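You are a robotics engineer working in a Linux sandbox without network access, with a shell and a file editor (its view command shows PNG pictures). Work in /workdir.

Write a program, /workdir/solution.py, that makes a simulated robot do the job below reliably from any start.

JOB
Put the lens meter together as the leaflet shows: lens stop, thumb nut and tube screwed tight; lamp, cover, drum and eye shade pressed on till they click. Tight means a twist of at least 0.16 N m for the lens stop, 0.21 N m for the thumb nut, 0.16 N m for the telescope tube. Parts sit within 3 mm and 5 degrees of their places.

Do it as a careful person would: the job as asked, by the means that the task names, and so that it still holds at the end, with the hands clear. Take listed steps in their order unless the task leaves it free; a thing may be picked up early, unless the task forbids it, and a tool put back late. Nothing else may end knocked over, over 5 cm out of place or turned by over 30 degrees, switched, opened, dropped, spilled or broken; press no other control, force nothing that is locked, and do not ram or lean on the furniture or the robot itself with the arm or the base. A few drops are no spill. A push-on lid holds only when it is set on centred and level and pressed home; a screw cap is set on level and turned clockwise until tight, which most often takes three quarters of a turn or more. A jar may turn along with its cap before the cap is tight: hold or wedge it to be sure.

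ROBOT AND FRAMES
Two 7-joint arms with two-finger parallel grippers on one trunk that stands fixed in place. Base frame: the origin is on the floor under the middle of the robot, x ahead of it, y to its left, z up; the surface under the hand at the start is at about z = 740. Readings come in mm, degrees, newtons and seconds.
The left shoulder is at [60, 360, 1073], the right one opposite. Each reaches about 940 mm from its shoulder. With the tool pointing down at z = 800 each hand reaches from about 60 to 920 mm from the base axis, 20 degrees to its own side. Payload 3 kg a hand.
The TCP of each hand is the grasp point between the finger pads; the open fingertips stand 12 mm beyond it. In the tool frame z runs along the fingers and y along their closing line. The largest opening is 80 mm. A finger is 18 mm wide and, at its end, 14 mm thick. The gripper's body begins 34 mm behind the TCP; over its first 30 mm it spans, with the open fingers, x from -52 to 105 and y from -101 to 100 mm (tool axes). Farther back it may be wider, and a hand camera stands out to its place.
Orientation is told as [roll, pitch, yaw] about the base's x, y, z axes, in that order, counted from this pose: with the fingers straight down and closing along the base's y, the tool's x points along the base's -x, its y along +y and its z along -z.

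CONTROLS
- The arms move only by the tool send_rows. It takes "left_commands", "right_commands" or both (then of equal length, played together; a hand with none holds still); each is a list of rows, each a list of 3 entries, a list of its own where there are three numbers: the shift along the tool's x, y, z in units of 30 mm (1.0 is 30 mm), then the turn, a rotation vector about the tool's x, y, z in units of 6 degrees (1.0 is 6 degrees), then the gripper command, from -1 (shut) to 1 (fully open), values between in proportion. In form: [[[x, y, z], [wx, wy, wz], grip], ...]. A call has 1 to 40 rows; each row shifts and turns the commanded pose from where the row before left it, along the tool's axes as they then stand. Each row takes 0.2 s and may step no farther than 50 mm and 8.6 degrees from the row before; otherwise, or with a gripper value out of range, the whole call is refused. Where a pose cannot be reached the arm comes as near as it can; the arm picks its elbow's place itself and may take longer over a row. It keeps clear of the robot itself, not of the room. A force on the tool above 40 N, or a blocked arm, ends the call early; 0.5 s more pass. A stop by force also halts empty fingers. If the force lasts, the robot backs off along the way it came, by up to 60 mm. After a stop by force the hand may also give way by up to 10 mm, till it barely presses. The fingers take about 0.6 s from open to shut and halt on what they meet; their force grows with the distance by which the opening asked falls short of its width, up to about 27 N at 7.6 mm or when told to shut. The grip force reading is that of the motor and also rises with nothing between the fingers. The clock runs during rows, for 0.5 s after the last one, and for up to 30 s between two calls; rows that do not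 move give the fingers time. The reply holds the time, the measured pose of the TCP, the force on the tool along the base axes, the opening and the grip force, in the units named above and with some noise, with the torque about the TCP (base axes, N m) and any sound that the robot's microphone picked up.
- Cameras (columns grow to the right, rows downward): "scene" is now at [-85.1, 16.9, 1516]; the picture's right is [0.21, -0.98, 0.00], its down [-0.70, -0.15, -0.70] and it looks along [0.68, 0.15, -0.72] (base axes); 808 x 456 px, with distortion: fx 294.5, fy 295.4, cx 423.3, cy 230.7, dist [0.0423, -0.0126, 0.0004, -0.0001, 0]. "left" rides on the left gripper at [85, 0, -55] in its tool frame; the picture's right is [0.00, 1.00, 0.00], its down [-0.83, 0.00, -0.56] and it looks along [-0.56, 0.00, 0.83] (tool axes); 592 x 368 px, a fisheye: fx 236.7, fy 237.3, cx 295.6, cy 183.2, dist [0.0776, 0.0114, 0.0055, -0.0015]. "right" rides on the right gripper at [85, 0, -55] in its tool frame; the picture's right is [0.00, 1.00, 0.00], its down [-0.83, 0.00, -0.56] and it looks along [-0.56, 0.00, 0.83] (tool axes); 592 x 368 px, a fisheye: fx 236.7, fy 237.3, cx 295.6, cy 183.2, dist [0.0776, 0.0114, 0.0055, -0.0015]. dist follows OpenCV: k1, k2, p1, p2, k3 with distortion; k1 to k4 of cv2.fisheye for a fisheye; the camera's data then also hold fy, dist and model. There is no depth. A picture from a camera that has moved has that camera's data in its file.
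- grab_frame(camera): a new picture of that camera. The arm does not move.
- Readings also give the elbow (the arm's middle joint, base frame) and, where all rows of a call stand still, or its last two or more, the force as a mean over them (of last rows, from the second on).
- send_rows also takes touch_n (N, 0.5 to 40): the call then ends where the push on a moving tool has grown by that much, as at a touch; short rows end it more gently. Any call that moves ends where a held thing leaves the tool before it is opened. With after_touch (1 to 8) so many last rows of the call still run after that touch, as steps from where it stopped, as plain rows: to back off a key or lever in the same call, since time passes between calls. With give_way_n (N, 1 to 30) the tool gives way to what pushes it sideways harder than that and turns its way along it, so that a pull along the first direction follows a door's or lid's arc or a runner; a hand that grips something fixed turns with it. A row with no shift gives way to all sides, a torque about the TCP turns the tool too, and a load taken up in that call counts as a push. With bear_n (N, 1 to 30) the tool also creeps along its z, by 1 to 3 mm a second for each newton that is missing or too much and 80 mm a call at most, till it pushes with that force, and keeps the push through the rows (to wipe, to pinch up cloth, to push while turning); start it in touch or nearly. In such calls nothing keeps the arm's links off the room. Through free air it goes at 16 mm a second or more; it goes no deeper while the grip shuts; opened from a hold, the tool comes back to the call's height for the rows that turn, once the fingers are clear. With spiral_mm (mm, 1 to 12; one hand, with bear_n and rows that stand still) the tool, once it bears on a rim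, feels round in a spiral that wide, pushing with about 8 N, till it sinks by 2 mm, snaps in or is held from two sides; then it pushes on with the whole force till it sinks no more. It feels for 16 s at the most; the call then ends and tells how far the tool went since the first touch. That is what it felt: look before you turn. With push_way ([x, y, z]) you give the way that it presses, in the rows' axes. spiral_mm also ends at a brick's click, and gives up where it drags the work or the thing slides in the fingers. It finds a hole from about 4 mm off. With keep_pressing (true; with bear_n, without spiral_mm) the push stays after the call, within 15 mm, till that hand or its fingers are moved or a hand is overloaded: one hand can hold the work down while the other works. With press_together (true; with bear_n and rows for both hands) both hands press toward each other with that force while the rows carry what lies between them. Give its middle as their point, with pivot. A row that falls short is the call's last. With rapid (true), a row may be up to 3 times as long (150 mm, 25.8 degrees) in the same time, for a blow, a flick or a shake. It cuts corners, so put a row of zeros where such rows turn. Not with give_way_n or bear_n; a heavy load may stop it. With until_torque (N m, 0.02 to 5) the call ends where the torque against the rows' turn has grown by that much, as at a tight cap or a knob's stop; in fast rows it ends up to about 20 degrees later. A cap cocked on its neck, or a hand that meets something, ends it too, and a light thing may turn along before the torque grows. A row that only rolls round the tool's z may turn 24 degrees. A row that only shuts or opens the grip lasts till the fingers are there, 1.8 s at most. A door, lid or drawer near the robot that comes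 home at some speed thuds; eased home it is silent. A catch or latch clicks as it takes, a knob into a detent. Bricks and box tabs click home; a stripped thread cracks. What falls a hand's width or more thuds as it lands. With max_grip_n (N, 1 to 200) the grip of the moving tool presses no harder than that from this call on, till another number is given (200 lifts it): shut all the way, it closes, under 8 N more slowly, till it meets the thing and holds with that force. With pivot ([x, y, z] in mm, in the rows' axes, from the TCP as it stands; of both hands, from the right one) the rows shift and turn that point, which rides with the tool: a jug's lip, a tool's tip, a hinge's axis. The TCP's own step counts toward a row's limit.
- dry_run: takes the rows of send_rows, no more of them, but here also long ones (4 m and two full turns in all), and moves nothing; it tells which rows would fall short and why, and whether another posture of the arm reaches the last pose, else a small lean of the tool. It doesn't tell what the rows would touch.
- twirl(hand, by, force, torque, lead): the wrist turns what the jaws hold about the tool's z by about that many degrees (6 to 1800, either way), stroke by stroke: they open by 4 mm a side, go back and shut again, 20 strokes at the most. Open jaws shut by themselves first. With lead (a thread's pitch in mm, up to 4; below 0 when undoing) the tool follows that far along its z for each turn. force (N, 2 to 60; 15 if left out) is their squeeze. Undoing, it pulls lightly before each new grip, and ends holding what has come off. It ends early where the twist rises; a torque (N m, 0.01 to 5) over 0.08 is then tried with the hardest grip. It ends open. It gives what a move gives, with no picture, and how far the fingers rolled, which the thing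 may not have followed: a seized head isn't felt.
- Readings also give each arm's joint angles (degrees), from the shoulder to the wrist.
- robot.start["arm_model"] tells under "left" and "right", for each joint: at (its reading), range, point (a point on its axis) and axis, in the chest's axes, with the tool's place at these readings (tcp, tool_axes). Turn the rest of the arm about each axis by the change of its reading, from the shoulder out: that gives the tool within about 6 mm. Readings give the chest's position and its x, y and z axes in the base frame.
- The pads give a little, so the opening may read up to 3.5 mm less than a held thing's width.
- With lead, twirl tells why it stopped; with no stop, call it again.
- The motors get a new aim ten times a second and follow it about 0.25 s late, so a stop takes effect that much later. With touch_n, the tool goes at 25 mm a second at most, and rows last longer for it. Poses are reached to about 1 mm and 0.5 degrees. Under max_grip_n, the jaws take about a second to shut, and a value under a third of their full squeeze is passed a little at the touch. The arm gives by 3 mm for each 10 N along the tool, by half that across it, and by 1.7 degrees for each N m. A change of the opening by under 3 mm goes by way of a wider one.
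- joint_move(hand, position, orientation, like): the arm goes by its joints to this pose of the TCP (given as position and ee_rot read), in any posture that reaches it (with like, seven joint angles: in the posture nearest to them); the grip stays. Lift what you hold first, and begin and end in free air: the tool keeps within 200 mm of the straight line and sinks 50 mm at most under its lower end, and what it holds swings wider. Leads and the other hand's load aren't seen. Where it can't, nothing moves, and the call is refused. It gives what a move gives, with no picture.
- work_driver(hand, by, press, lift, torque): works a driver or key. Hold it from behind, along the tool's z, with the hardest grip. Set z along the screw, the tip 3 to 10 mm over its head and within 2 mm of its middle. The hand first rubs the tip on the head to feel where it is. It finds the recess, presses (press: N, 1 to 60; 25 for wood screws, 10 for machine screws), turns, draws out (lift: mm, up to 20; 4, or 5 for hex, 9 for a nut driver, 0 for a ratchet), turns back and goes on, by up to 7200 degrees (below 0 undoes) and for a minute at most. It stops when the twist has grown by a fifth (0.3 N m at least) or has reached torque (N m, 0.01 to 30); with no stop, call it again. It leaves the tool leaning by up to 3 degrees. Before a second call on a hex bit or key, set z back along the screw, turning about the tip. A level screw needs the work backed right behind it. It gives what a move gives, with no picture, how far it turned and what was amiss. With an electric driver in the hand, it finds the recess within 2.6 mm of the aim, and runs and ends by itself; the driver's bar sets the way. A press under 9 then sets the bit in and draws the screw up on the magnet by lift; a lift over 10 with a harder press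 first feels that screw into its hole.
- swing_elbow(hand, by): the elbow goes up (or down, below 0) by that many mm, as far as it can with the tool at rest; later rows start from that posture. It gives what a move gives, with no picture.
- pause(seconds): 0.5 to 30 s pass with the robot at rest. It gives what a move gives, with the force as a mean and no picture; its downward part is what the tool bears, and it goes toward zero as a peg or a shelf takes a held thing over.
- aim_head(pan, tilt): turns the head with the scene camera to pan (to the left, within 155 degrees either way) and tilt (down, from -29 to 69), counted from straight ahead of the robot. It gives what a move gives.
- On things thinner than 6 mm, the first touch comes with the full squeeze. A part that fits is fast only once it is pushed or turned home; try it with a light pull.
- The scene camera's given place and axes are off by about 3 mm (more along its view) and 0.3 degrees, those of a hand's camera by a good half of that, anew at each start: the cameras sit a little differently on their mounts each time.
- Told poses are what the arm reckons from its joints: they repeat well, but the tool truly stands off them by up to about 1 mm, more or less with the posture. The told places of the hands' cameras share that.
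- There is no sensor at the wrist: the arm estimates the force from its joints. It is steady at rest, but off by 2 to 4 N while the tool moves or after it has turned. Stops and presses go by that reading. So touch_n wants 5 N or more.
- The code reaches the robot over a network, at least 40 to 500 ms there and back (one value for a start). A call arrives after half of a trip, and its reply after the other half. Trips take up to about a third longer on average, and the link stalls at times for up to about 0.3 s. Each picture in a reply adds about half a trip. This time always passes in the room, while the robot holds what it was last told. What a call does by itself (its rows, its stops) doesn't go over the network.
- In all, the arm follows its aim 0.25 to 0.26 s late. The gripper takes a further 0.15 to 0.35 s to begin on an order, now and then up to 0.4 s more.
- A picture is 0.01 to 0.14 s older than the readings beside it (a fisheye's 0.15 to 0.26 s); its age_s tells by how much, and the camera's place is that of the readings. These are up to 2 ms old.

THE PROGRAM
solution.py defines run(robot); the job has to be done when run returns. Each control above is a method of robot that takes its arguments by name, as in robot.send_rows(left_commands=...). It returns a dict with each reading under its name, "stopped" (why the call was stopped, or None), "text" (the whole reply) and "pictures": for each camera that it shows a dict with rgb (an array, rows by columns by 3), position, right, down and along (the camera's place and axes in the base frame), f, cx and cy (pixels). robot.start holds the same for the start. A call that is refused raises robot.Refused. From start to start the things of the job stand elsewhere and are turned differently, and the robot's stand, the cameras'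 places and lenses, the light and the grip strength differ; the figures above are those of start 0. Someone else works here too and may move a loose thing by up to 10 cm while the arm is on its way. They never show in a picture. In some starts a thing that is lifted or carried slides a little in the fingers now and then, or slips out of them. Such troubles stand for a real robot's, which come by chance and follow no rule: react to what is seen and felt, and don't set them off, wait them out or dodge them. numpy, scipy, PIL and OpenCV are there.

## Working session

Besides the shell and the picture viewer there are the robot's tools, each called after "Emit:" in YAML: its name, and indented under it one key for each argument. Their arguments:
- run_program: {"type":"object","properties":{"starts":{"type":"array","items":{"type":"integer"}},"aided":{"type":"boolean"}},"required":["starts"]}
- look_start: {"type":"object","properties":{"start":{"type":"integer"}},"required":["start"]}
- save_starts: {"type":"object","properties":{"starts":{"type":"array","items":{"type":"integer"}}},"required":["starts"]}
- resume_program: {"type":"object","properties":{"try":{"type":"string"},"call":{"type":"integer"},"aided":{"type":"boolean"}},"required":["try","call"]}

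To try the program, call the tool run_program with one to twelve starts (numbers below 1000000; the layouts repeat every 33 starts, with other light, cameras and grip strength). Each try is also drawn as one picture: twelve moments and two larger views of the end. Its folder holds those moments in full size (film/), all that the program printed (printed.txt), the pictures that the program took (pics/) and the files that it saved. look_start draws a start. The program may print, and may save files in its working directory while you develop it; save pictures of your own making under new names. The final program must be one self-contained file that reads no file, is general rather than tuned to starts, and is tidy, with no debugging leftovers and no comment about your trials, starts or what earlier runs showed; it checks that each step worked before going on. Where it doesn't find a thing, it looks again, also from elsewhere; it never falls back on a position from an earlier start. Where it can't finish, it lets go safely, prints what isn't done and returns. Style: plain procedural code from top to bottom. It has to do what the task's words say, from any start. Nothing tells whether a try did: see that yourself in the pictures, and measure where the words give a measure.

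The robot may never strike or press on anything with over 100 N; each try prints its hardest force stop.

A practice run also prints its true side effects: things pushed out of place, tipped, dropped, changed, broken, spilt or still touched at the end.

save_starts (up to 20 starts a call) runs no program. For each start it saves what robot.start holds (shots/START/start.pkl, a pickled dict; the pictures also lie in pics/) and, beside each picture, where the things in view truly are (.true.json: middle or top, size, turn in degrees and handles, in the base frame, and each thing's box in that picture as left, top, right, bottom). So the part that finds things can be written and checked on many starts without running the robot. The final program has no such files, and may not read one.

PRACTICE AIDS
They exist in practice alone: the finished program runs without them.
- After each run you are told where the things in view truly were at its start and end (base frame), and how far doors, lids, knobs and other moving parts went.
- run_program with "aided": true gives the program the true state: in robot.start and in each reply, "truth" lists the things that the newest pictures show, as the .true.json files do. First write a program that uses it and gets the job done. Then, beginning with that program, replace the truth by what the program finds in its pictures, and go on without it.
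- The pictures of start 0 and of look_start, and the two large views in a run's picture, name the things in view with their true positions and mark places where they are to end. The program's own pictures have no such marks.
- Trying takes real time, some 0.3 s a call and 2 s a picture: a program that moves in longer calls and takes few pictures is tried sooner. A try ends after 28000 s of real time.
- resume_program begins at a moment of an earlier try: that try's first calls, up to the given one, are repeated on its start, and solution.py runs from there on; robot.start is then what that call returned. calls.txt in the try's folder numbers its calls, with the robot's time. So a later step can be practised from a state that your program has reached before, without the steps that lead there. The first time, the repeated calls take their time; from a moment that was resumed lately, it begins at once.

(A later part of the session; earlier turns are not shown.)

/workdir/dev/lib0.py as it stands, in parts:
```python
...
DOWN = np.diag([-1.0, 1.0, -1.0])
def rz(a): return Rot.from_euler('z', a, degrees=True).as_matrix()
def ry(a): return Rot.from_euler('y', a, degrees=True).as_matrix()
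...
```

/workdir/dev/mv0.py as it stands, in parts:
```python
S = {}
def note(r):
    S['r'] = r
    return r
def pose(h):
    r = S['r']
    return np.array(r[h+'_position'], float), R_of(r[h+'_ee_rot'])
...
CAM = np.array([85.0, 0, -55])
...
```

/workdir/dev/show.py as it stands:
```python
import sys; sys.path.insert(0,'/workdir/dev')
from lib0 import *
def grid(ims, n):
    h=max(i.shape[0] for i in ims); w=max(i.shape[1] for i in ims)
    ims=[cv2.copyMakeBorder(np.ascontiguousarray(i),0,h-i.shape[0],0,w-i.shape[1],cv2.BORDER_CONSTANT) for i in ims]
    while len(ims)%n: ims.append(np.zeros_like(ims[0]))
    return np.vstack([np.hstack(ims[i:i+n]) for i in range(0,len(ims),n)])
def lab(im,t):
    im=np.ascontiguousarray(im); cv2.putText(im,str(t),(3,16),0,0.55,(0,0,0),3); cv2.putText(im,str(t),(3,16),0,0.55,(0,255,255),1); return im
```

View /workdir/tmp/a.png

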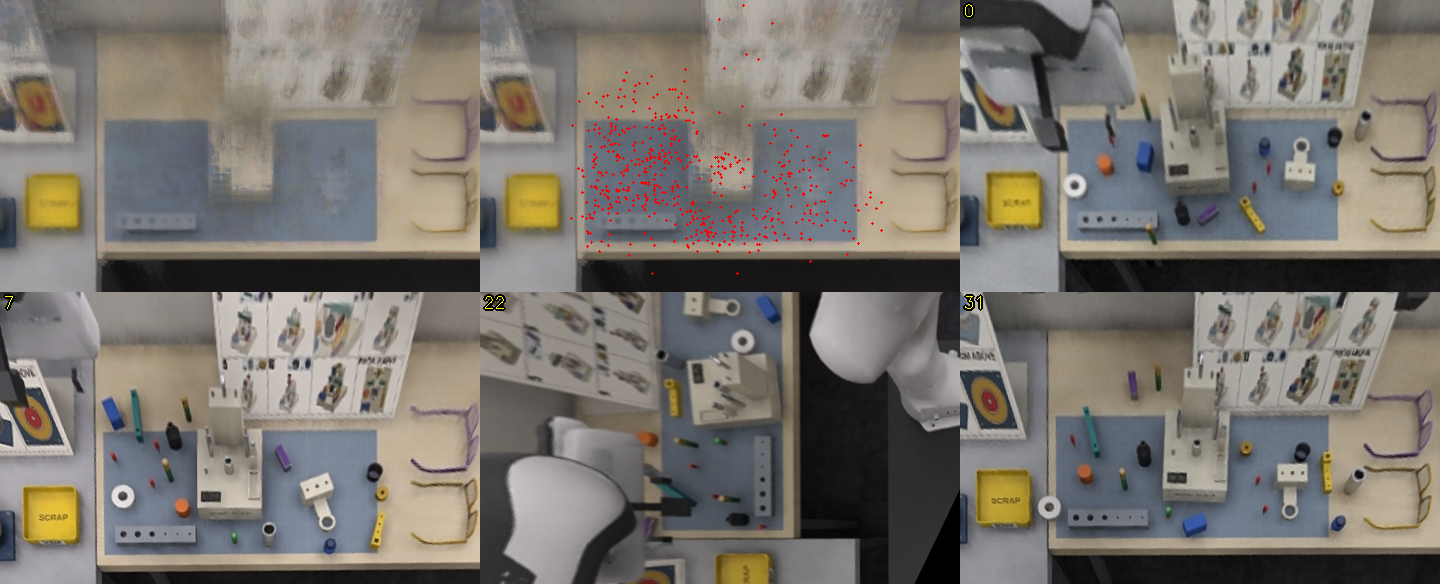

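```bash
cd /workdir; cat > dev/x1.py <<'EOF'
MAT={(733,152):(676,146),(666,-42):(640,42),(616,-343):(582,-364),(788,-18):(724,4),(511,233):(484,248),(664,-110):(630,-114),(608,-67):(585,-95),(684,52):(628,92)}
def st(h, tag='', T=None):
    r = S['r']; print(tag, r['clock'], np.round(np.array(r[h+'_position'])-T,1), r[h+'_ee_rot'])
def smooth(robot, h, p, R, p1, R1, g=1.0, hold=0):
    w = Rot.from_matrix(R.T@R1).as_rotvec(degrees=True); p1=np.array(p1,float)
    n = int(max(3, np.ceil(np.linalg.norm(p1-p)/26), np.ceil(np.linalg.norm(w)/4.5), np.ceil(np.sqrt(np.linalg.norm(p1-p))*0.8)))
    t=np.linspace(0,1,n+1); s=t**3*(10-15*t+6*t*t); rows=[]
    for a,b in zip(s,s[1:]):
        Ri = R@Rot.from_rotvec(w*a, degrees=True).as_matrix()
        rows.append([(Ri.T@(p1-p)*(b-a)/30).tolist(), (w*(b-a)/6).tolist(), g])
    return note(robot.send_rows(**{h+'_commands': rows+[[[0,0,0],[0,0,0],g]]*hold}))
def snap(robot, h, tag):
    r = robot.grab_frame(camera=h)
    S.setdefault('pics', []).append((tag, h, r['pictures'][h], pose(h) if h!='scene' else None, r.get('truth'), S['r'].get(h+'_gripper_width')))
def run(robot):
    note(robot.start)
    B=robot.start['truth'][0]; mx,my=MAT[(int(B['centre'][0]),int(B['centre'][1]))]
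    PARK=dict(left=[380,400,1080],right=[380,-400,1080])
    def to(h,p,R=DOWN,g=1.0): smooth(robot,h,*pose(h),p,R,g,2)
    for h in PARK: to(h,PARK[h])
    note(robot.aim_head(pan=0,tilt=47))
    for h in ('scene','left','right'): snap(robot,h,'park')
    last=None
    for dx,dy in ((-85,270),(40,200),(-85,0),(40,-200),(-85,-290)):
        h='left' if my+dy>0 else 'right'
        if last and last!=h: to(last,PARK[last])
        to(h,[mx+dx,my+dy,990]); snap(robot,h,'survey'); last=h
    to(last,PARK[last])
    b=np.array(B['centre']); b[2]=790
    h='left' if b[1]>0 else 'right'
    az=np.degrees(np.arctan2(b[1]-PARK[h][1],b[0]-60))*0.5
    for yaw,d,pitch,g in ((az-55,230,8,1),(az,200,5,1),(az+55,230,8,1)):
        R=rz(yaw)@ry(-pitch)@DOWN
        to(h,b-d*R@np.array([-0.563,0,0.8265])-R@CAM,R,g); snap(robot,h,'base')
    to(h,[b[0]-130,b[1],960]); to(h,[b[0]-170,b[1],850],DOWN,-0.5); note(robot.pause(seconds=1)); snap(robot,h,'pads')
    to(h,[b[0]-170,b[1],960])
    pickle.dump(S['pics'], open('pics.pkl', 'wb'))
    if mx in (676,724):
        p,R=pose(h); T=p.copy()
        for d in ([0,0,-30],[0,0,-10],[0,0,-10],[60,80,0],[0,0,-30],[0,0,-10],[-60,-80,90],[0,0,-30],[0,0,-10]):
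            smooth(robot,h,T,DOWN,T+d,DOWN); T=T+d; o=[pose(h)[0]-T]
            for i in range(3):
                note(robot.pause(seconds=0.5)); o.append(pose(h)[0]-T)
            c=robot.grab_frame(camera=h)['pictures'][h]; p,R=pose(h)
            print('settle',d,np.round(o,1).tolist(),np.round(R.T@(c['position']-p),1),S['r'][h+'_ee_rot'])
EOF
cat dev/lib0.py dev/mv0.py dev/x1.py > solution.py
```

```text
(no output)
```

Emit:
run_program:
  starts: [0,1,2,4,6,9,11,31]
  aided: true

```text
start 0: the program ran to its end; ended at 101 s after 74 calls; force stops 0; side effects: none; picture: runs/008_start0/film.png
truly, at the start (base frame, mm): meter base middle [733.0, 152.0, 823.0], turned -86.0 degrees; battery middle [831.0, 274.0, 764.0], turned 104.0 degrees; battery middle [522.0, 260.0, 764.0], turned 116.0 degrees; axis wheel middle [655.0, 454.0, 746.0], turned 101.0 degrees; marker pad middle [583.0, 125.0, 747.0], turned -143.0 degrees; lens table middle [912.0, 356.0, 749.0], turned 20.0 degrees; marker arm middle [580.0, 14.0, 750.0], turned -55.0 degrees; marker pin middle [691.0, -26.0, 753.0], turned 165.0 degrees; marker pin middle [645.0, 10.0, 753.0], turned 149.0 degrees; marker pin middle [761.0, 361.0, 753.0], turned 177.0 degrees; telescope bridge middle [713.0, -105.0, 753.0], turned 86.0 degrees; eyepiece middle [740.0, -15.0, 756.0], turned 162.0 degrees; battery cover middle [724.0, 279.0, 751.0], turned -11.0 degrees; target lamp middle [891.0, 475.0, 752.0], turned 133.0 degrees; lens stop middle [579.0, 187.0, 762.0], turned -115.0 degrees; power drum middle [705.0, 378.0, 750.0], turned 167.0 degrees
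truly, at the end (base frame, mm): meter base middle [733.0, 152.0, 823.0], turned -86.0 degrees; battery middle [831.0, 274.0, 764.0], turned 104.0 degrees; battery middle [522.0, 260.0, 764.0], turned 116.0 degrees; axis wheel middle [655.0, 454.0, 746.0], turned 101.0 degrees; marker pad middle [583.0, 125.0, 747.0], turned -143.0 degrees; lens table middle [912.0, 356.0, 749.0], turned 20.0 degrees; marker arm middle [580.0, 14.0, 750.0], turned -55.0 degrees; marker pin middle [691.0, -26.0, 753.0], turned 165.0 degrees; marker pin middle [645.0, 10.0, 753.0], turned 149.0 degrees; marker pin middle [761.0, 361.0, 753.0], turned 177.0 degrees; telescope bridge middle [713.0, -105.0, 753.0], turned 86.0 degrees; eyepiece middle [740.0, -15.0, 756.0], turned 162.0 degrees; battery cover middle [724.0, 279.0, 751.0], turned -11.0 degrees; target lamp middle [891.0, 475.0, 752.0], turned 133.0 degrees; lens stop middle [579.0, 187.0, 762.0], turned -115.0 degrees; power drum middle [705.0, 378.0, 750.0], turned 167.0 degrees

start 1: the program ran to its end; ended at 58 s after 29 calls; force stops 0; side effects: none; picture: runs/008_start1/film.png
truly, at the start (base frame, mm): meter base middle [666.0, -42.0, 823.0], turned 7.0 degrees; battery middle [526.0, 63.0, 764.0], turned 158.0 degrees; battery middle [549.0, 16.0, 764.0], turned -114.0 degrees; axis wheel middle [784.0, 194.0, 746.0], turned -68.0 degrees; marker pad middle [601.0, 109.0, 747.0], turned 154.0 degrees; lens table middle [741.0, 331.0, 749.0], turned -175.0 degrees; marker arm middle [505.0, -100.0, 750.0], turned 98.0 degrees; marker pin middle [706.0, 264.0, 753.0], turned -70.0 degrees; marker pin middle [684.0, 132.0, 753.0], turned -171.0 degrees; marker pin middle [716.0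, 106.0, 753.0], turned 36.0 degrees; telescope bridge middle [624.0, -334.0, 753.0], turned -2.0 degrees; eyepiece middle [509.0, -161.0, 756.0], turned 129.0 degrees; battery cover middle [509.0, -47.0, 751.0], turned 2.0 degrees; target lamp middle [574.0, 356.0, 752.0], turned 41.0 degrees; lens stop middle [582.0, 231.0, 762.0], turned -71.0 degrees; power drum middle [638.0, 190.0, 750.0], turned 98.0 degrees
truly, at the end (base frame, mm): meter base middle [666.0, -42.0, 823.0], turned 7.0 degrees; battery middle [526.0, 63.0, 764.0], turned 158.0 degrees; battery middle [549.0, 16.0, 764.0], turned -114.0 degrees; axis wheel middle [784.0, 194.0, 746.0], turned -68.0 degrees; marker pad middle [601.0, 109.0, 747.0], turned 154.0 degrees; lens table middle [741.0, 331.0, 749.0], turned -175.0 degrees; marker arm middle [505.0, -100.0, 750.0], turned 98.0 degrees; marker pin middle [706.0, 264.0, 753.0], turned -70.0 degrees; marker pin middle [684.0, 132.0, 753.0], turned -171.0 degrees; marker pin middle [716.0, 106.0, 753.0], turned 36.0 degrees; telescope bridge middle [624.0, -334.0, 753.0], turned -2.0 degrees; eyepiece middle [509.0, -161.0, 756.0], turned 129.0 degrees; battery cover middle [509.0, -47.0, 751.0], turned 2.0 degrees; target lamp middle [574.0, 356.0, 752.0], turned 41.0 degrees; lens stop middle [582.0, 231.0, 762.0], turned -71.0 degrees; power drum middle [638.0, 190.0, 750.0], turned 98.0 degrees

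start 2: the program ran to its end; ended at 59 s after 29 calls; force stops 0; side effects: none; picture: runs/008_start2/film.png
truly, at the start (base frame, mm): meter base middle [684.0, 52.0, 823.0], turned -84.0 degrees; battery middle [499.0, 422.0, 764.0], turned 35.0 degrees; battery middle [511.0, 55.0, 764.0], turned -148.0 degrees; axis wheel middle [788.0, 217.0, 746.0], turned 126.0 degrees; marker pad middle [836.0, 331.0, 747.0], turned -120.0 degrees; lens table middle [625.0, 202.0, 749.0], turned 26.0 degrees; marker arm middle [502.0, -311.0, 750.0], turned 89.0 degrees; marker pin middle [686.0, 262.0, 753.0], turned 175.0 degrees; marker pin middle [478.0, 124.0, 753.0], turned -109.0 degrees; marker pin middle [482.0, -80.0, 753.0], turned -152.0 degrees; telescope bridge middle [685.0, -141.0, 753.0], turned -80.0 degrees; eyepiece middle [545.0, -54.0, 756.0], turned 79.0 degrees; battery cover middle [761.0, 305.0, 751.0], turned 41.0 degrees; target lamp middle [651.0, 330.0, 752.0], turned 6.0 degrees; lens stop middle [602.0, 342.0, 762.0], turned -152.0 degrees; power drum middle [538.0, 120.0, 750.0], turned 110.0 degrees
truly, at the end (base frame, mm): meter base middle [684.0, 52.0, 823.0], turned -84.0 degrees; battery middle [499.0, 422.0, 764.0], turned 35.0 degrees; battery middle [511.0, 55.0, 764.0], turned -148.0 degrees; axis wheel middle [788.0, 217.0, 746.0], turned 126.0 degrees; marker pad middle [836.0, 331.0, 747.0], turned -120.0 degrees; lens table middle [625.0, 202.0, 749.0], turned 26.0 degrees; marker arm middle [502.0, -311.0, 750.0], turned 89.0 degrees; marker pin middle [686.0, 262.0, 753.0], turned 175.0 degrees; marker pin middle [478.0, 124.0, 753.0], turned -109.0 degrees; marker pin middle [482.0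, -80.0, 753.0], turned -152.0 degrees; telescope bridge middle [685.0, -141.0, 753.0], turned -80.0 degrees; eyepiece middle [545.0, -54.0, 756.0], turned 79.0 degrees; battery cover middle [761.0, 305.0, 751.0], turned 41.0 degrees; target lamp middle [651.0, 330.0, 752.0], turned 6.0 degrees; lens stop middle [602.0, 342.0, 762.0], turned -152.0 degrees; power drum middle [538.0, 120.0, 750.0], turned 110.0 degrees

start 4: the program ran to its end; ended at 68 s after 29 calls; force stops 0; side effects: none; picture: runs/008_start4/film.png
truly, at the start (base frame, mm): meter base middle [664.0, -110.0, 823.0], turned -90.0 degrees; battery middle [739.0, -2.0, 764.0], turned -101.0 degrees; battery middle [566.0, 196.0, 764.0], turned 73.0 degrees; axis wheel middle [520.0, -68.0, 746.0], turned -39.0 degrees; marker pad middle [765.0, 100.0, 747.0], turned 111.0 degrees; lens table middle [674.0, 50.0, 749.0], turned 58.0 degrees; marker arm middle [628.0, -442.0, 750.0], turned -10.0 degrees; marker pin middle [746.0, 159.0, 753.0], turned -54.0 degrees; marker pin middle [690.0, 140.0, 753.0], turned -71.0 degrees; marker pin middle [761.0, 54.0, 753.0], turned 176.0 degrees; telescope bridge middle [622.0, -277.0, 753.0], turned -28.0 degrees; eyepiece middle [502.0, -439.0, 756.0], turned 9.0 degrees; battery cover middle [582.0, 48.0, 751.0], turned 75.0 degrees; target lamp middle [573.0, 137.0, 752.0], turned -94.0 degrees; lens stop middle [645.0, 151.0, 762.0], turned 160.0 degrees; power drum middle [841.0, 168.0, 750.0], turned 154.0 degrees
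truly, at the end (base frame, mm): meter base middle [664.0, -110.0, 823.0], turned -90.0 degrees; battery middle [739.0, -2.0, 764.0], turned -101.0 degrees; battery middle [566.0, 196.0, 764.0], turned 73.0 degrees; axis wheel middle [520.0, -68.0, 746.0], turned -39.0 degrees; marker pad middle [765.0, 100.0, 747.0], turned 111.0 degrees; lens table middle [674.0, 50.0, 749.0], turned 58.0 degrees; marker arm middle [628.0, -442.0, 750.0], turned -10.0 degrees; marker pin middle [746.0, 159.0, 753.0], turned -54.0 degrees; marker pin middle [690.0, 140.0, 753.0], turned -71.0 degrees; marker pin middle [761.0, 54.0, 753.0], turned 176.0 degrees; telescope bridge middle [622.0, -277.0, 753.0], turned -28.0 degrees; eyepiece middle [502.0, -439.0, 756.0], turned 9.0 degrees; battery cover middle [582.0, 48.0, 751.0], turned 75.0 degrees; target lamp middle [573.0, 137.0, 752.0], turned -94.0 degrees; lens stop middle [645.0, 151.0, 762.0], turned 160.0 degrees; power drum middle [841.0, 168.0, 750.0], turned 154.0 degrees

start 6: the program ran to its end; ended at 60 s after 28 calls; force stops 1, the hardest at 40 N; side effects: none; picture: runs/008_start6/film.png
truly, at the start (base frame, mm): meter base middle [616.0, -343.0, 823.0], turned 91.0 degrees; battery middle [602.0, -79.0, 764.0], turned 174.0 degrees; battery middle [698.0, -224.0, 764.0], turned 174.0 degrees; axis wheel middle [760.0, -187.0, 746.0], turned -173.0 degrees; marker pad middle [778.0, -12.0, 747.0], turned 69.0 degrees; lens table middle [535.0, -85.0, 749.0], turned 66.0 degrees; marker arm middle [464.0, -418.0, 750.0], turned -146.0 degrees; marker pin middle [521.0, -231.0, 753.0], turned 140.0 degrees; marker pin middle [487.0, -308.0, 753.0], turned 13.0 degrees;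 marker pin middle [618.0, -132.0, 753.0], turned -121.0 degrees; telescope bridge middle [607.0, -587.0, 753.0], turned 177.0 degrees; eyepiece middle [613.0, -697.0, 756.0], turned 140.0 degrees; battery cover middle [569.0, -208.0, 751.0], turned -113.0 degrees; target lamp middle [709.0, -49.0, 752.0], turned -89.0 degrees; lens stop middle [607.0, -21.0, 762.0], turned -79.0 degrees; power drum middle [635.0, -189.0, 750.0], turned -111.0 degrees
truly, at the end (base frame, mm): meter base middle [603.0, -348.0, 823.0], turned 102.0 degrees; battery middle [602.0, -79.0, 764.0], turned 174.0 degrees; battery middle [698.0, -224.0, 764.0], turned 174.0 degrees; axis wheel middle [760.0, -187.0, 746.0], turned -173.0 degrees; marker pad middle [778.0, -12.0, 747.0], turned 69.0 degrees; lens table middle [535.0, -85.0, 749.0], turned 66.0 degrees; marker arm middle [464.0, -418.0, 750.0], turned -146.0 degrees; marker pin middle [521.0, -231.0, 753.0], turned 140.0 degrees; marker pin middle [487.0, -308.0, 753.0], turned 13.0 degrees; marker pin middle [618.0, -132.0, 753.0], turned -121.0 degrees; telescope bridge middle [607.0, -587.0, 753.0], turned 177.0 degrees; eyepiece middle [613.0, -697.0, 756.0], turned 140.0 degrees; battery cover middle [569.0, -208.0, 751.0], turned -113.0 degrees; target lamp middle [709.0, -49.0, 752.0], turned -89.0 degrees; lens stop middle [607.0, -21.0, 762.0], turned -79.0 degrees; power drum middle [635.0, -189.0, 750.0], turned -111.0 degrees

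start 9: the program ran to its end; ended at 118 s after 74 calls; force stops 0; side effects: none; picture: runs/008_start9/film.png
truly, at the start (base frame, mm): meter base middle [788.0, -18.0, 823.0], turned -87.0 degrees; battery middle [931.0, 258.0, 764.0], turned -127.0 degrees; battery middle [662.0, 278.0, 764.0], turned -35.0 degrees; axis wheel middle [779.0, 246.0, 746.0], turned 82.0 degrees; marker pad middle [816.0, 126.0, 747.0], turned -84.0 degrees; lens table middle [629.0, 338.0, 749.0], turned 2.0 degrees; marker arm middle [592.0, 29.0, 750.0], turned 151.0 degrees; marker pin middle [786.0, 86.0, 753.0], turned -30.0 degrees; marker pin middle [705.0, 87.0, 753.0], turned 123.0 degrees; marker pin middle [689.0, 191.0, 753.0], turned 100.0 degrees; telescope bridge middle [710.0, -225.0, 753.0], turned 95.0 degrees; eyepiece middle [598.0, -306.0, 756.0], turned 167.0 degrees; battery cover middle [634.0, -109.0, 751.0], turned 162.0 degrees; target lamp middle [648.0, 53.0, 752.0], turned 79.0 degrees; lens stop middle [738.0, 164.0, 762.0], turned 127.0 degrees; power drum middle [885.0, 117.0, 750.0], turned -100.0 degrees
truly, at the end (base frame, mm): meter base middle [788.0, -18.0, 823.0], turned -87.0 degrees; battery middle [931.0, 258.0, 764.0], turned -127.0 degrees; battery middle [662.0, 278.0, 764.0], turned -35.0 degrees; axis wheel middle [779.0, 246.0, 746.0], turned 82.0 degrees; marker pad middle [816.0, 126.0, 747.0], turned -84.0 degrees; lens table middle [629.0, 338.0, 749.0], turned 2.0 degrees; marker arm middle [592.0, 29.0, 750.0], turned 151.0 degrees; marker pin middle [786.0, 86.0, 753.0], turned -30.0 degrees; marker pin middle [705.0, 87.0, 753.0], turned 123.0 degrees; marker pin middle [689.0, 191.0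, 753.0], turned 100.0 degrees; telescope bridge middle [710.0, -225.0, 753.0], turned 95.0 degrees; eyepiece middle [598.0, -306.0, 756.0], turned 167.0 degrees; battery cover middle [634.0, -109.0, 751.0], turned 162.0 degrees; target lamp middle [648.0, 53.0, 752.0], turned 79.0 degrees; lens stop middle [738.0, 164.0, 762.0], turned 127.0 degrees; power drum middle [885.0, 117.0, 750.0], turned -100.0 degrees

start 11: the program ran to its end; ended at 56 s after 29 calls; force stops 0; side effects: none; picture: runs/008_start11/film.png
truly, at the start (base frame, mm): meter base middle [511.0, 233.0, 823.0], turned -89.0 degrees; battery middle [533.0, 347.0, 764.0], turned -175.0 degrees; battery middle [504.0, 431.0, 764.0], turned 54.0 degrees; axis wheel middle [353.0, 213.0, 746.0], turned 180.0 degrees; marker pad middle [601.0, 497.0, 747.0], turned -115.0 degrees; lens table middle [709.0, 458.0, 749.0], turned 120.0 degrees; marker arm middle [495.0, 94.0, 750.0], turned -94.0 degrees; marker pin middle [317.0, 328.0, 753.0], turned -34.0 degrees; marker pin middle [542.0, 411.0, 753.0], turned -8.0 degrees; telescope bridge middle [487.0, 21.0, 753.0], turned 81.0 degrees; eyepiece middle [366.0, -5.0, 756.0], turned 37.0 degrees; battery cover middle [444.0, 501.0, 751.0], turned 95.0 degrees; target lamp middle [385.0, 140.0, 752.0], turned 105.0 degrees; lens stop middle [454.0, 393.0, 762.0], turned -154.0 degrees; power drum middle [608.0, 110.0, 750.0], turned 169.0 degrees; thumb nut middle [408.0, -143.0, 747.0], turned -15.0 degrees
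truly, at the end (base frame, mm): meter base middle [511.0, 233.0, 823.0], turned -89.0 degrees; battery middle [533.0, 347.0, 764.0], turned -175.0 degrees; battery middle [504.0, 431.0, 764.0], turned 54.0 degrees; axis wheel middle [353.0, 213.0, 746.0], turned 180.0 degrees; marker pad middle [601.0, 497.0, 747.0], turned -115.0 degrees; lens table middle [709.0, 458.0, 749.0], turned 120.0 degrees; marker arm middle [495.0, 94.0, 750.0], turned -94.0 degrees; marker pin middle [317.0, 328.0, 753.0], turned -34.0 degrees; marker pin middle [542.0, 411.0, 753.0], turned -8.0 degrees; telescope bridge middle [487.0, 21.0, 753.0], turned 81.0 degrees; eyepiece middle [366.0, -5.0, 756.0], turned 37.0 degrees; battery cover middle [444.0, 501.0, 751.0], turned 95.0 degrees; target lamp middle [385.0, 140.0, 752.0], turned 105.0 degrees; lens stop middle [454.0, 393.0, 762.0], turned -154.0 degrees; power drum middle [608.0, 110.0, 750.0], turned 169.0 degrees; thumb nut middle [408.0, -143.0, 747.0], turned -15.0 degrees

start 31: the program ran to its end; ended at 69 s after 29 calls; force stops 0; side effects: none; picture: runs/008_start31/film.png
truly, at the start (base frame, mm): meter base middle [608.0, -67.0, 823.0], turned -92.0 degrees; battery middle [799.0, 24.0, 764.0], turned 5.0 degrees; battery middle [551.0, 107.0, 764.0], turned -31.0 degrees; axis wheel middle [496.0, 292.0, 746.0], turned -95.0 degrees; marker pad middle [798.0, 86.0, 747.0], turned -83.0 degrees; lens table middle [682.0, 188.0, 749.0], turned 14.0 degrees; marker arm middle [579.0, -391.0, 750.0], turned -85.0 degrees; marker pin middle [656.0, 233.0, 753.0], turned -18.0 degrees; marker pin middle [556.0, -219.0, 753.0], turned 142.0 degrees; marker pin middle [486.0, -237.0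, 753.0], turned 25.0 degrees; telescope bridge middle [528.0, -300.0, 753.0], turned -90.0 degrees; eyepiece middle [447.0, -413.0, 756.0], turned -2.0 degrees; battery cover middle [451.0, -65.0, 751.0], turned -69.0 degrees; target lamp middle [480.0, 0.0, 752.0], turned -67.0 degrees; lens stop middle [620.0, 58.0, 762.0], turned -152.0 degrees; power drum middle [577.0, 204.0, 750.0], turned -49.0 degrees
truly, at the end (base frame, mm): meter base middle [608.0, -67.0, 823.0], turned -92.0 degrees; battery middle [799.0, 24.0, 764.0], turned 5.0 degrees; battery middle [551.0, 107.0, 764.0], turned -31.0 degrees; axis wheel middle [496.0, 292.0, 746.0], turned -95.0 degrees; marker pad middle [798.0, 86.0, 747.0], turned -83.0 degrees; lens table middle [682.0, 188.0, 749.0], turned 14.0 degrees; marker arm middle [579.0, -391.0, 750.0], turned -85.0 degrees; marker pin middle [656.0, 233.0, 753.0], turned -18.0 degrees; marker pin middle [556.0, -219.0, 753.0], turned 142.0 degrees; marker pin middle [486.0, -237.0, 753.0], turned 25.0 degrees; telescope bridge middle [528.0, -300.0, 753.0], turned -90.0 degrees; eyepiece middle [447.0, -413.0, 756.0], turned -2.0 degrees; battery cover middle [451.0, -65.0, 751.0], turned -69.0 degrees; target lamp middle [480.0, 0.0, 752.0], turned -67.0 degrees; lens stop middle [620.0, 58.0, 762.0], turned -152.0 degrees; power drum middle [577.0, 204.0, 750.0], turned -49.0 degrees
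```

```bash
cd /workdir
grep -h settle runs/008_start[09]/log.txt | sed 's/, / /g'; python3 -c "
import sys; sys.path.insert(0,'dev')
from show import *
ims=[]
for s,i in ((0,3),(1,5),(2,7),(4,5),(6,4),(9,6),(11,3),(31,7),(31,3)):
    L=pickle.load(open(f'runs/008_start{s}/pics.pkl','rb')); ims.append(lab(L[i][2]['rgb'][::-1,::-1,::-1][100:,50:542],(s,i,L[i][1])))
cv2.imwrite('tmp/a.png',grid(ims,3))
"
```

```text
settle [0 0 -30] [[-0.3 -0.3 0.2] [-0.3 -0.3 0.4] [-0.3 -0.3 0.4] [-0.3 -0.3 0.4]] [ 84.   -0.9 -54.9] [0.1 0.0 0.0]
settle [0 0 -10] [[-0.1 0.1 -0.6] [-0.1 0.0 -0.4] [-0.1 0.0 -0.4] [-0.1 0.0 -0.4]] [ 83.9  -1.2 -54.8] [0.1 0.0 0.0]
settle [0 0 -10] [[0.1 -0.4 0.2] [0.1 -0.4 0.3] [0.1 -0.4 0.3] [0.1 -0.4 0.3]] [ 84.   -0.9 -54.8] [0.1 0.0 0.0]
settle [60 80 0] [[0.0 -0.2 0.4] [-0.1 -0.5 0.5] [-0.1 -0.4 0.5] [-0.1 -0.4 0.5]] [ 83.8  -0.9 -54.8] [0.1 0.0 0.0]
settle [0 0 -30] [[-0.5 -0.3 0.0] [-0.4 -0.3 0.2] [-0.4 -0.3 0.2] [-0.4 -0.3 0.2]] [ 83.8  -1.1 -54.7] [0.1 0.0 0.0]
settle [0 0 -10] [[-0.1 0.6 0.0] [-0.2 0.5 0.1] [-0.2 0.5 0.1] [-0.2 0.5 0.1]] [ 83.7  -1.  -54.6] [0.1 0.0 0.0]
settle [-60 -80 90] [[-0.1 0.4 0.0] [-0.1 0.5 -0.2] [-0.1 0.5 -0.2] [-0.1 0.5 -0.2]] [ 83.7  -0.9 -54.7] [0.1 0.0 0.0]
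settle [0 0 -30] [[-0.9 0.0 -0.4] [-0.9 0.0 -0.3] [-0.9 0.0 -0.3] [-0.9 0.0 -0.3]] [ 83.7  -1.1 -54.7] [0.1 0.0 0.0]
settle [0 0 -10] [[-0.6 0.0 0.1] [-0.7 -0.1 0.3] [-0.7 -0.1 0.3] [-0.7 -0.1 0.3]] [ 83.7  -1.2 -54.8] [0.1 0.0 0.0]
settle [0 0 -30] [[0.2 0.5 0.0] [0.2 0.4 0.4] [0.2 0.4 0.3] [0.2 0.4 0.3]] [ 85.4  -1.  -55.6] [0.1 0.3 0.1]
settle [0 0 -10] [[-0.3 0.2 0.6] [-0.3 0.1 0.6] [-0.3 0.1 0.6] [-0.3 0.1 0.6]] [ 85.5  -1.  -55.4] [0.1 0.3 0.1]
settle [0 0 -10] [[-0.4 0.5 0.6] [-0.3 0.3 0.7] [-0.3 0.3 0.7] [-0.3 0.4 0.7]] [ 85.4  -1.1 -55.5] [0.1 0.3 0.1]
settle [60 80 0] [[-0.2 0.1 -0.3] [-0.2 0.0 0.0] [-0.3 0.0 -0.1] [-0.2 0.0 -0.1]] [ 85.6  -1.  -55.4] [0.1 0.3 0.1]
settle [0 0 -30] [[-0.2 0.0 0.7] [-0.2 0.0 0.7] [-0.2 0.0 0.7] [-0.2 0.0 0.7]] [ 85.4  -1.1 -55.6] [0.1 0.3 0.1]
settle [0 0 -10] [[-0.4 -0.1 0.2] [-0.3 -0.2 0.6] [-0.3 -0.2 0.5] [-0.3 -0.2 0.5]] [ 85.5  -0.9 -55.7] [0.1 0.3 0.1]
settle [-60 -80 90] [[-0.3 0.2 0.4] [-0.3 0.3 0.1] [-0.3 0.3 0.2] [-0.3 0.3 0.2]] [ 85.4  -0.8 -55.4] [0.1 0.3 0.1]
settle [0 0 -30] [[-0.2 0.1 0.3] [-0.1 0.1 0.6] [-0.1 0.1 0.5] [-0.1 0.1 0.5]] [ 85.4  -0.9 -55.4] [0.1 0.3 0.1]
settle [0 0 -10] [[0.0 0.1 0.5] [0.0 0.1 0.4] [0.0 0.1 0.4] [0.0 0.1 0.4]] [ 85.5  -1.  -55.7] [0.1 0.3 0.1]
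```

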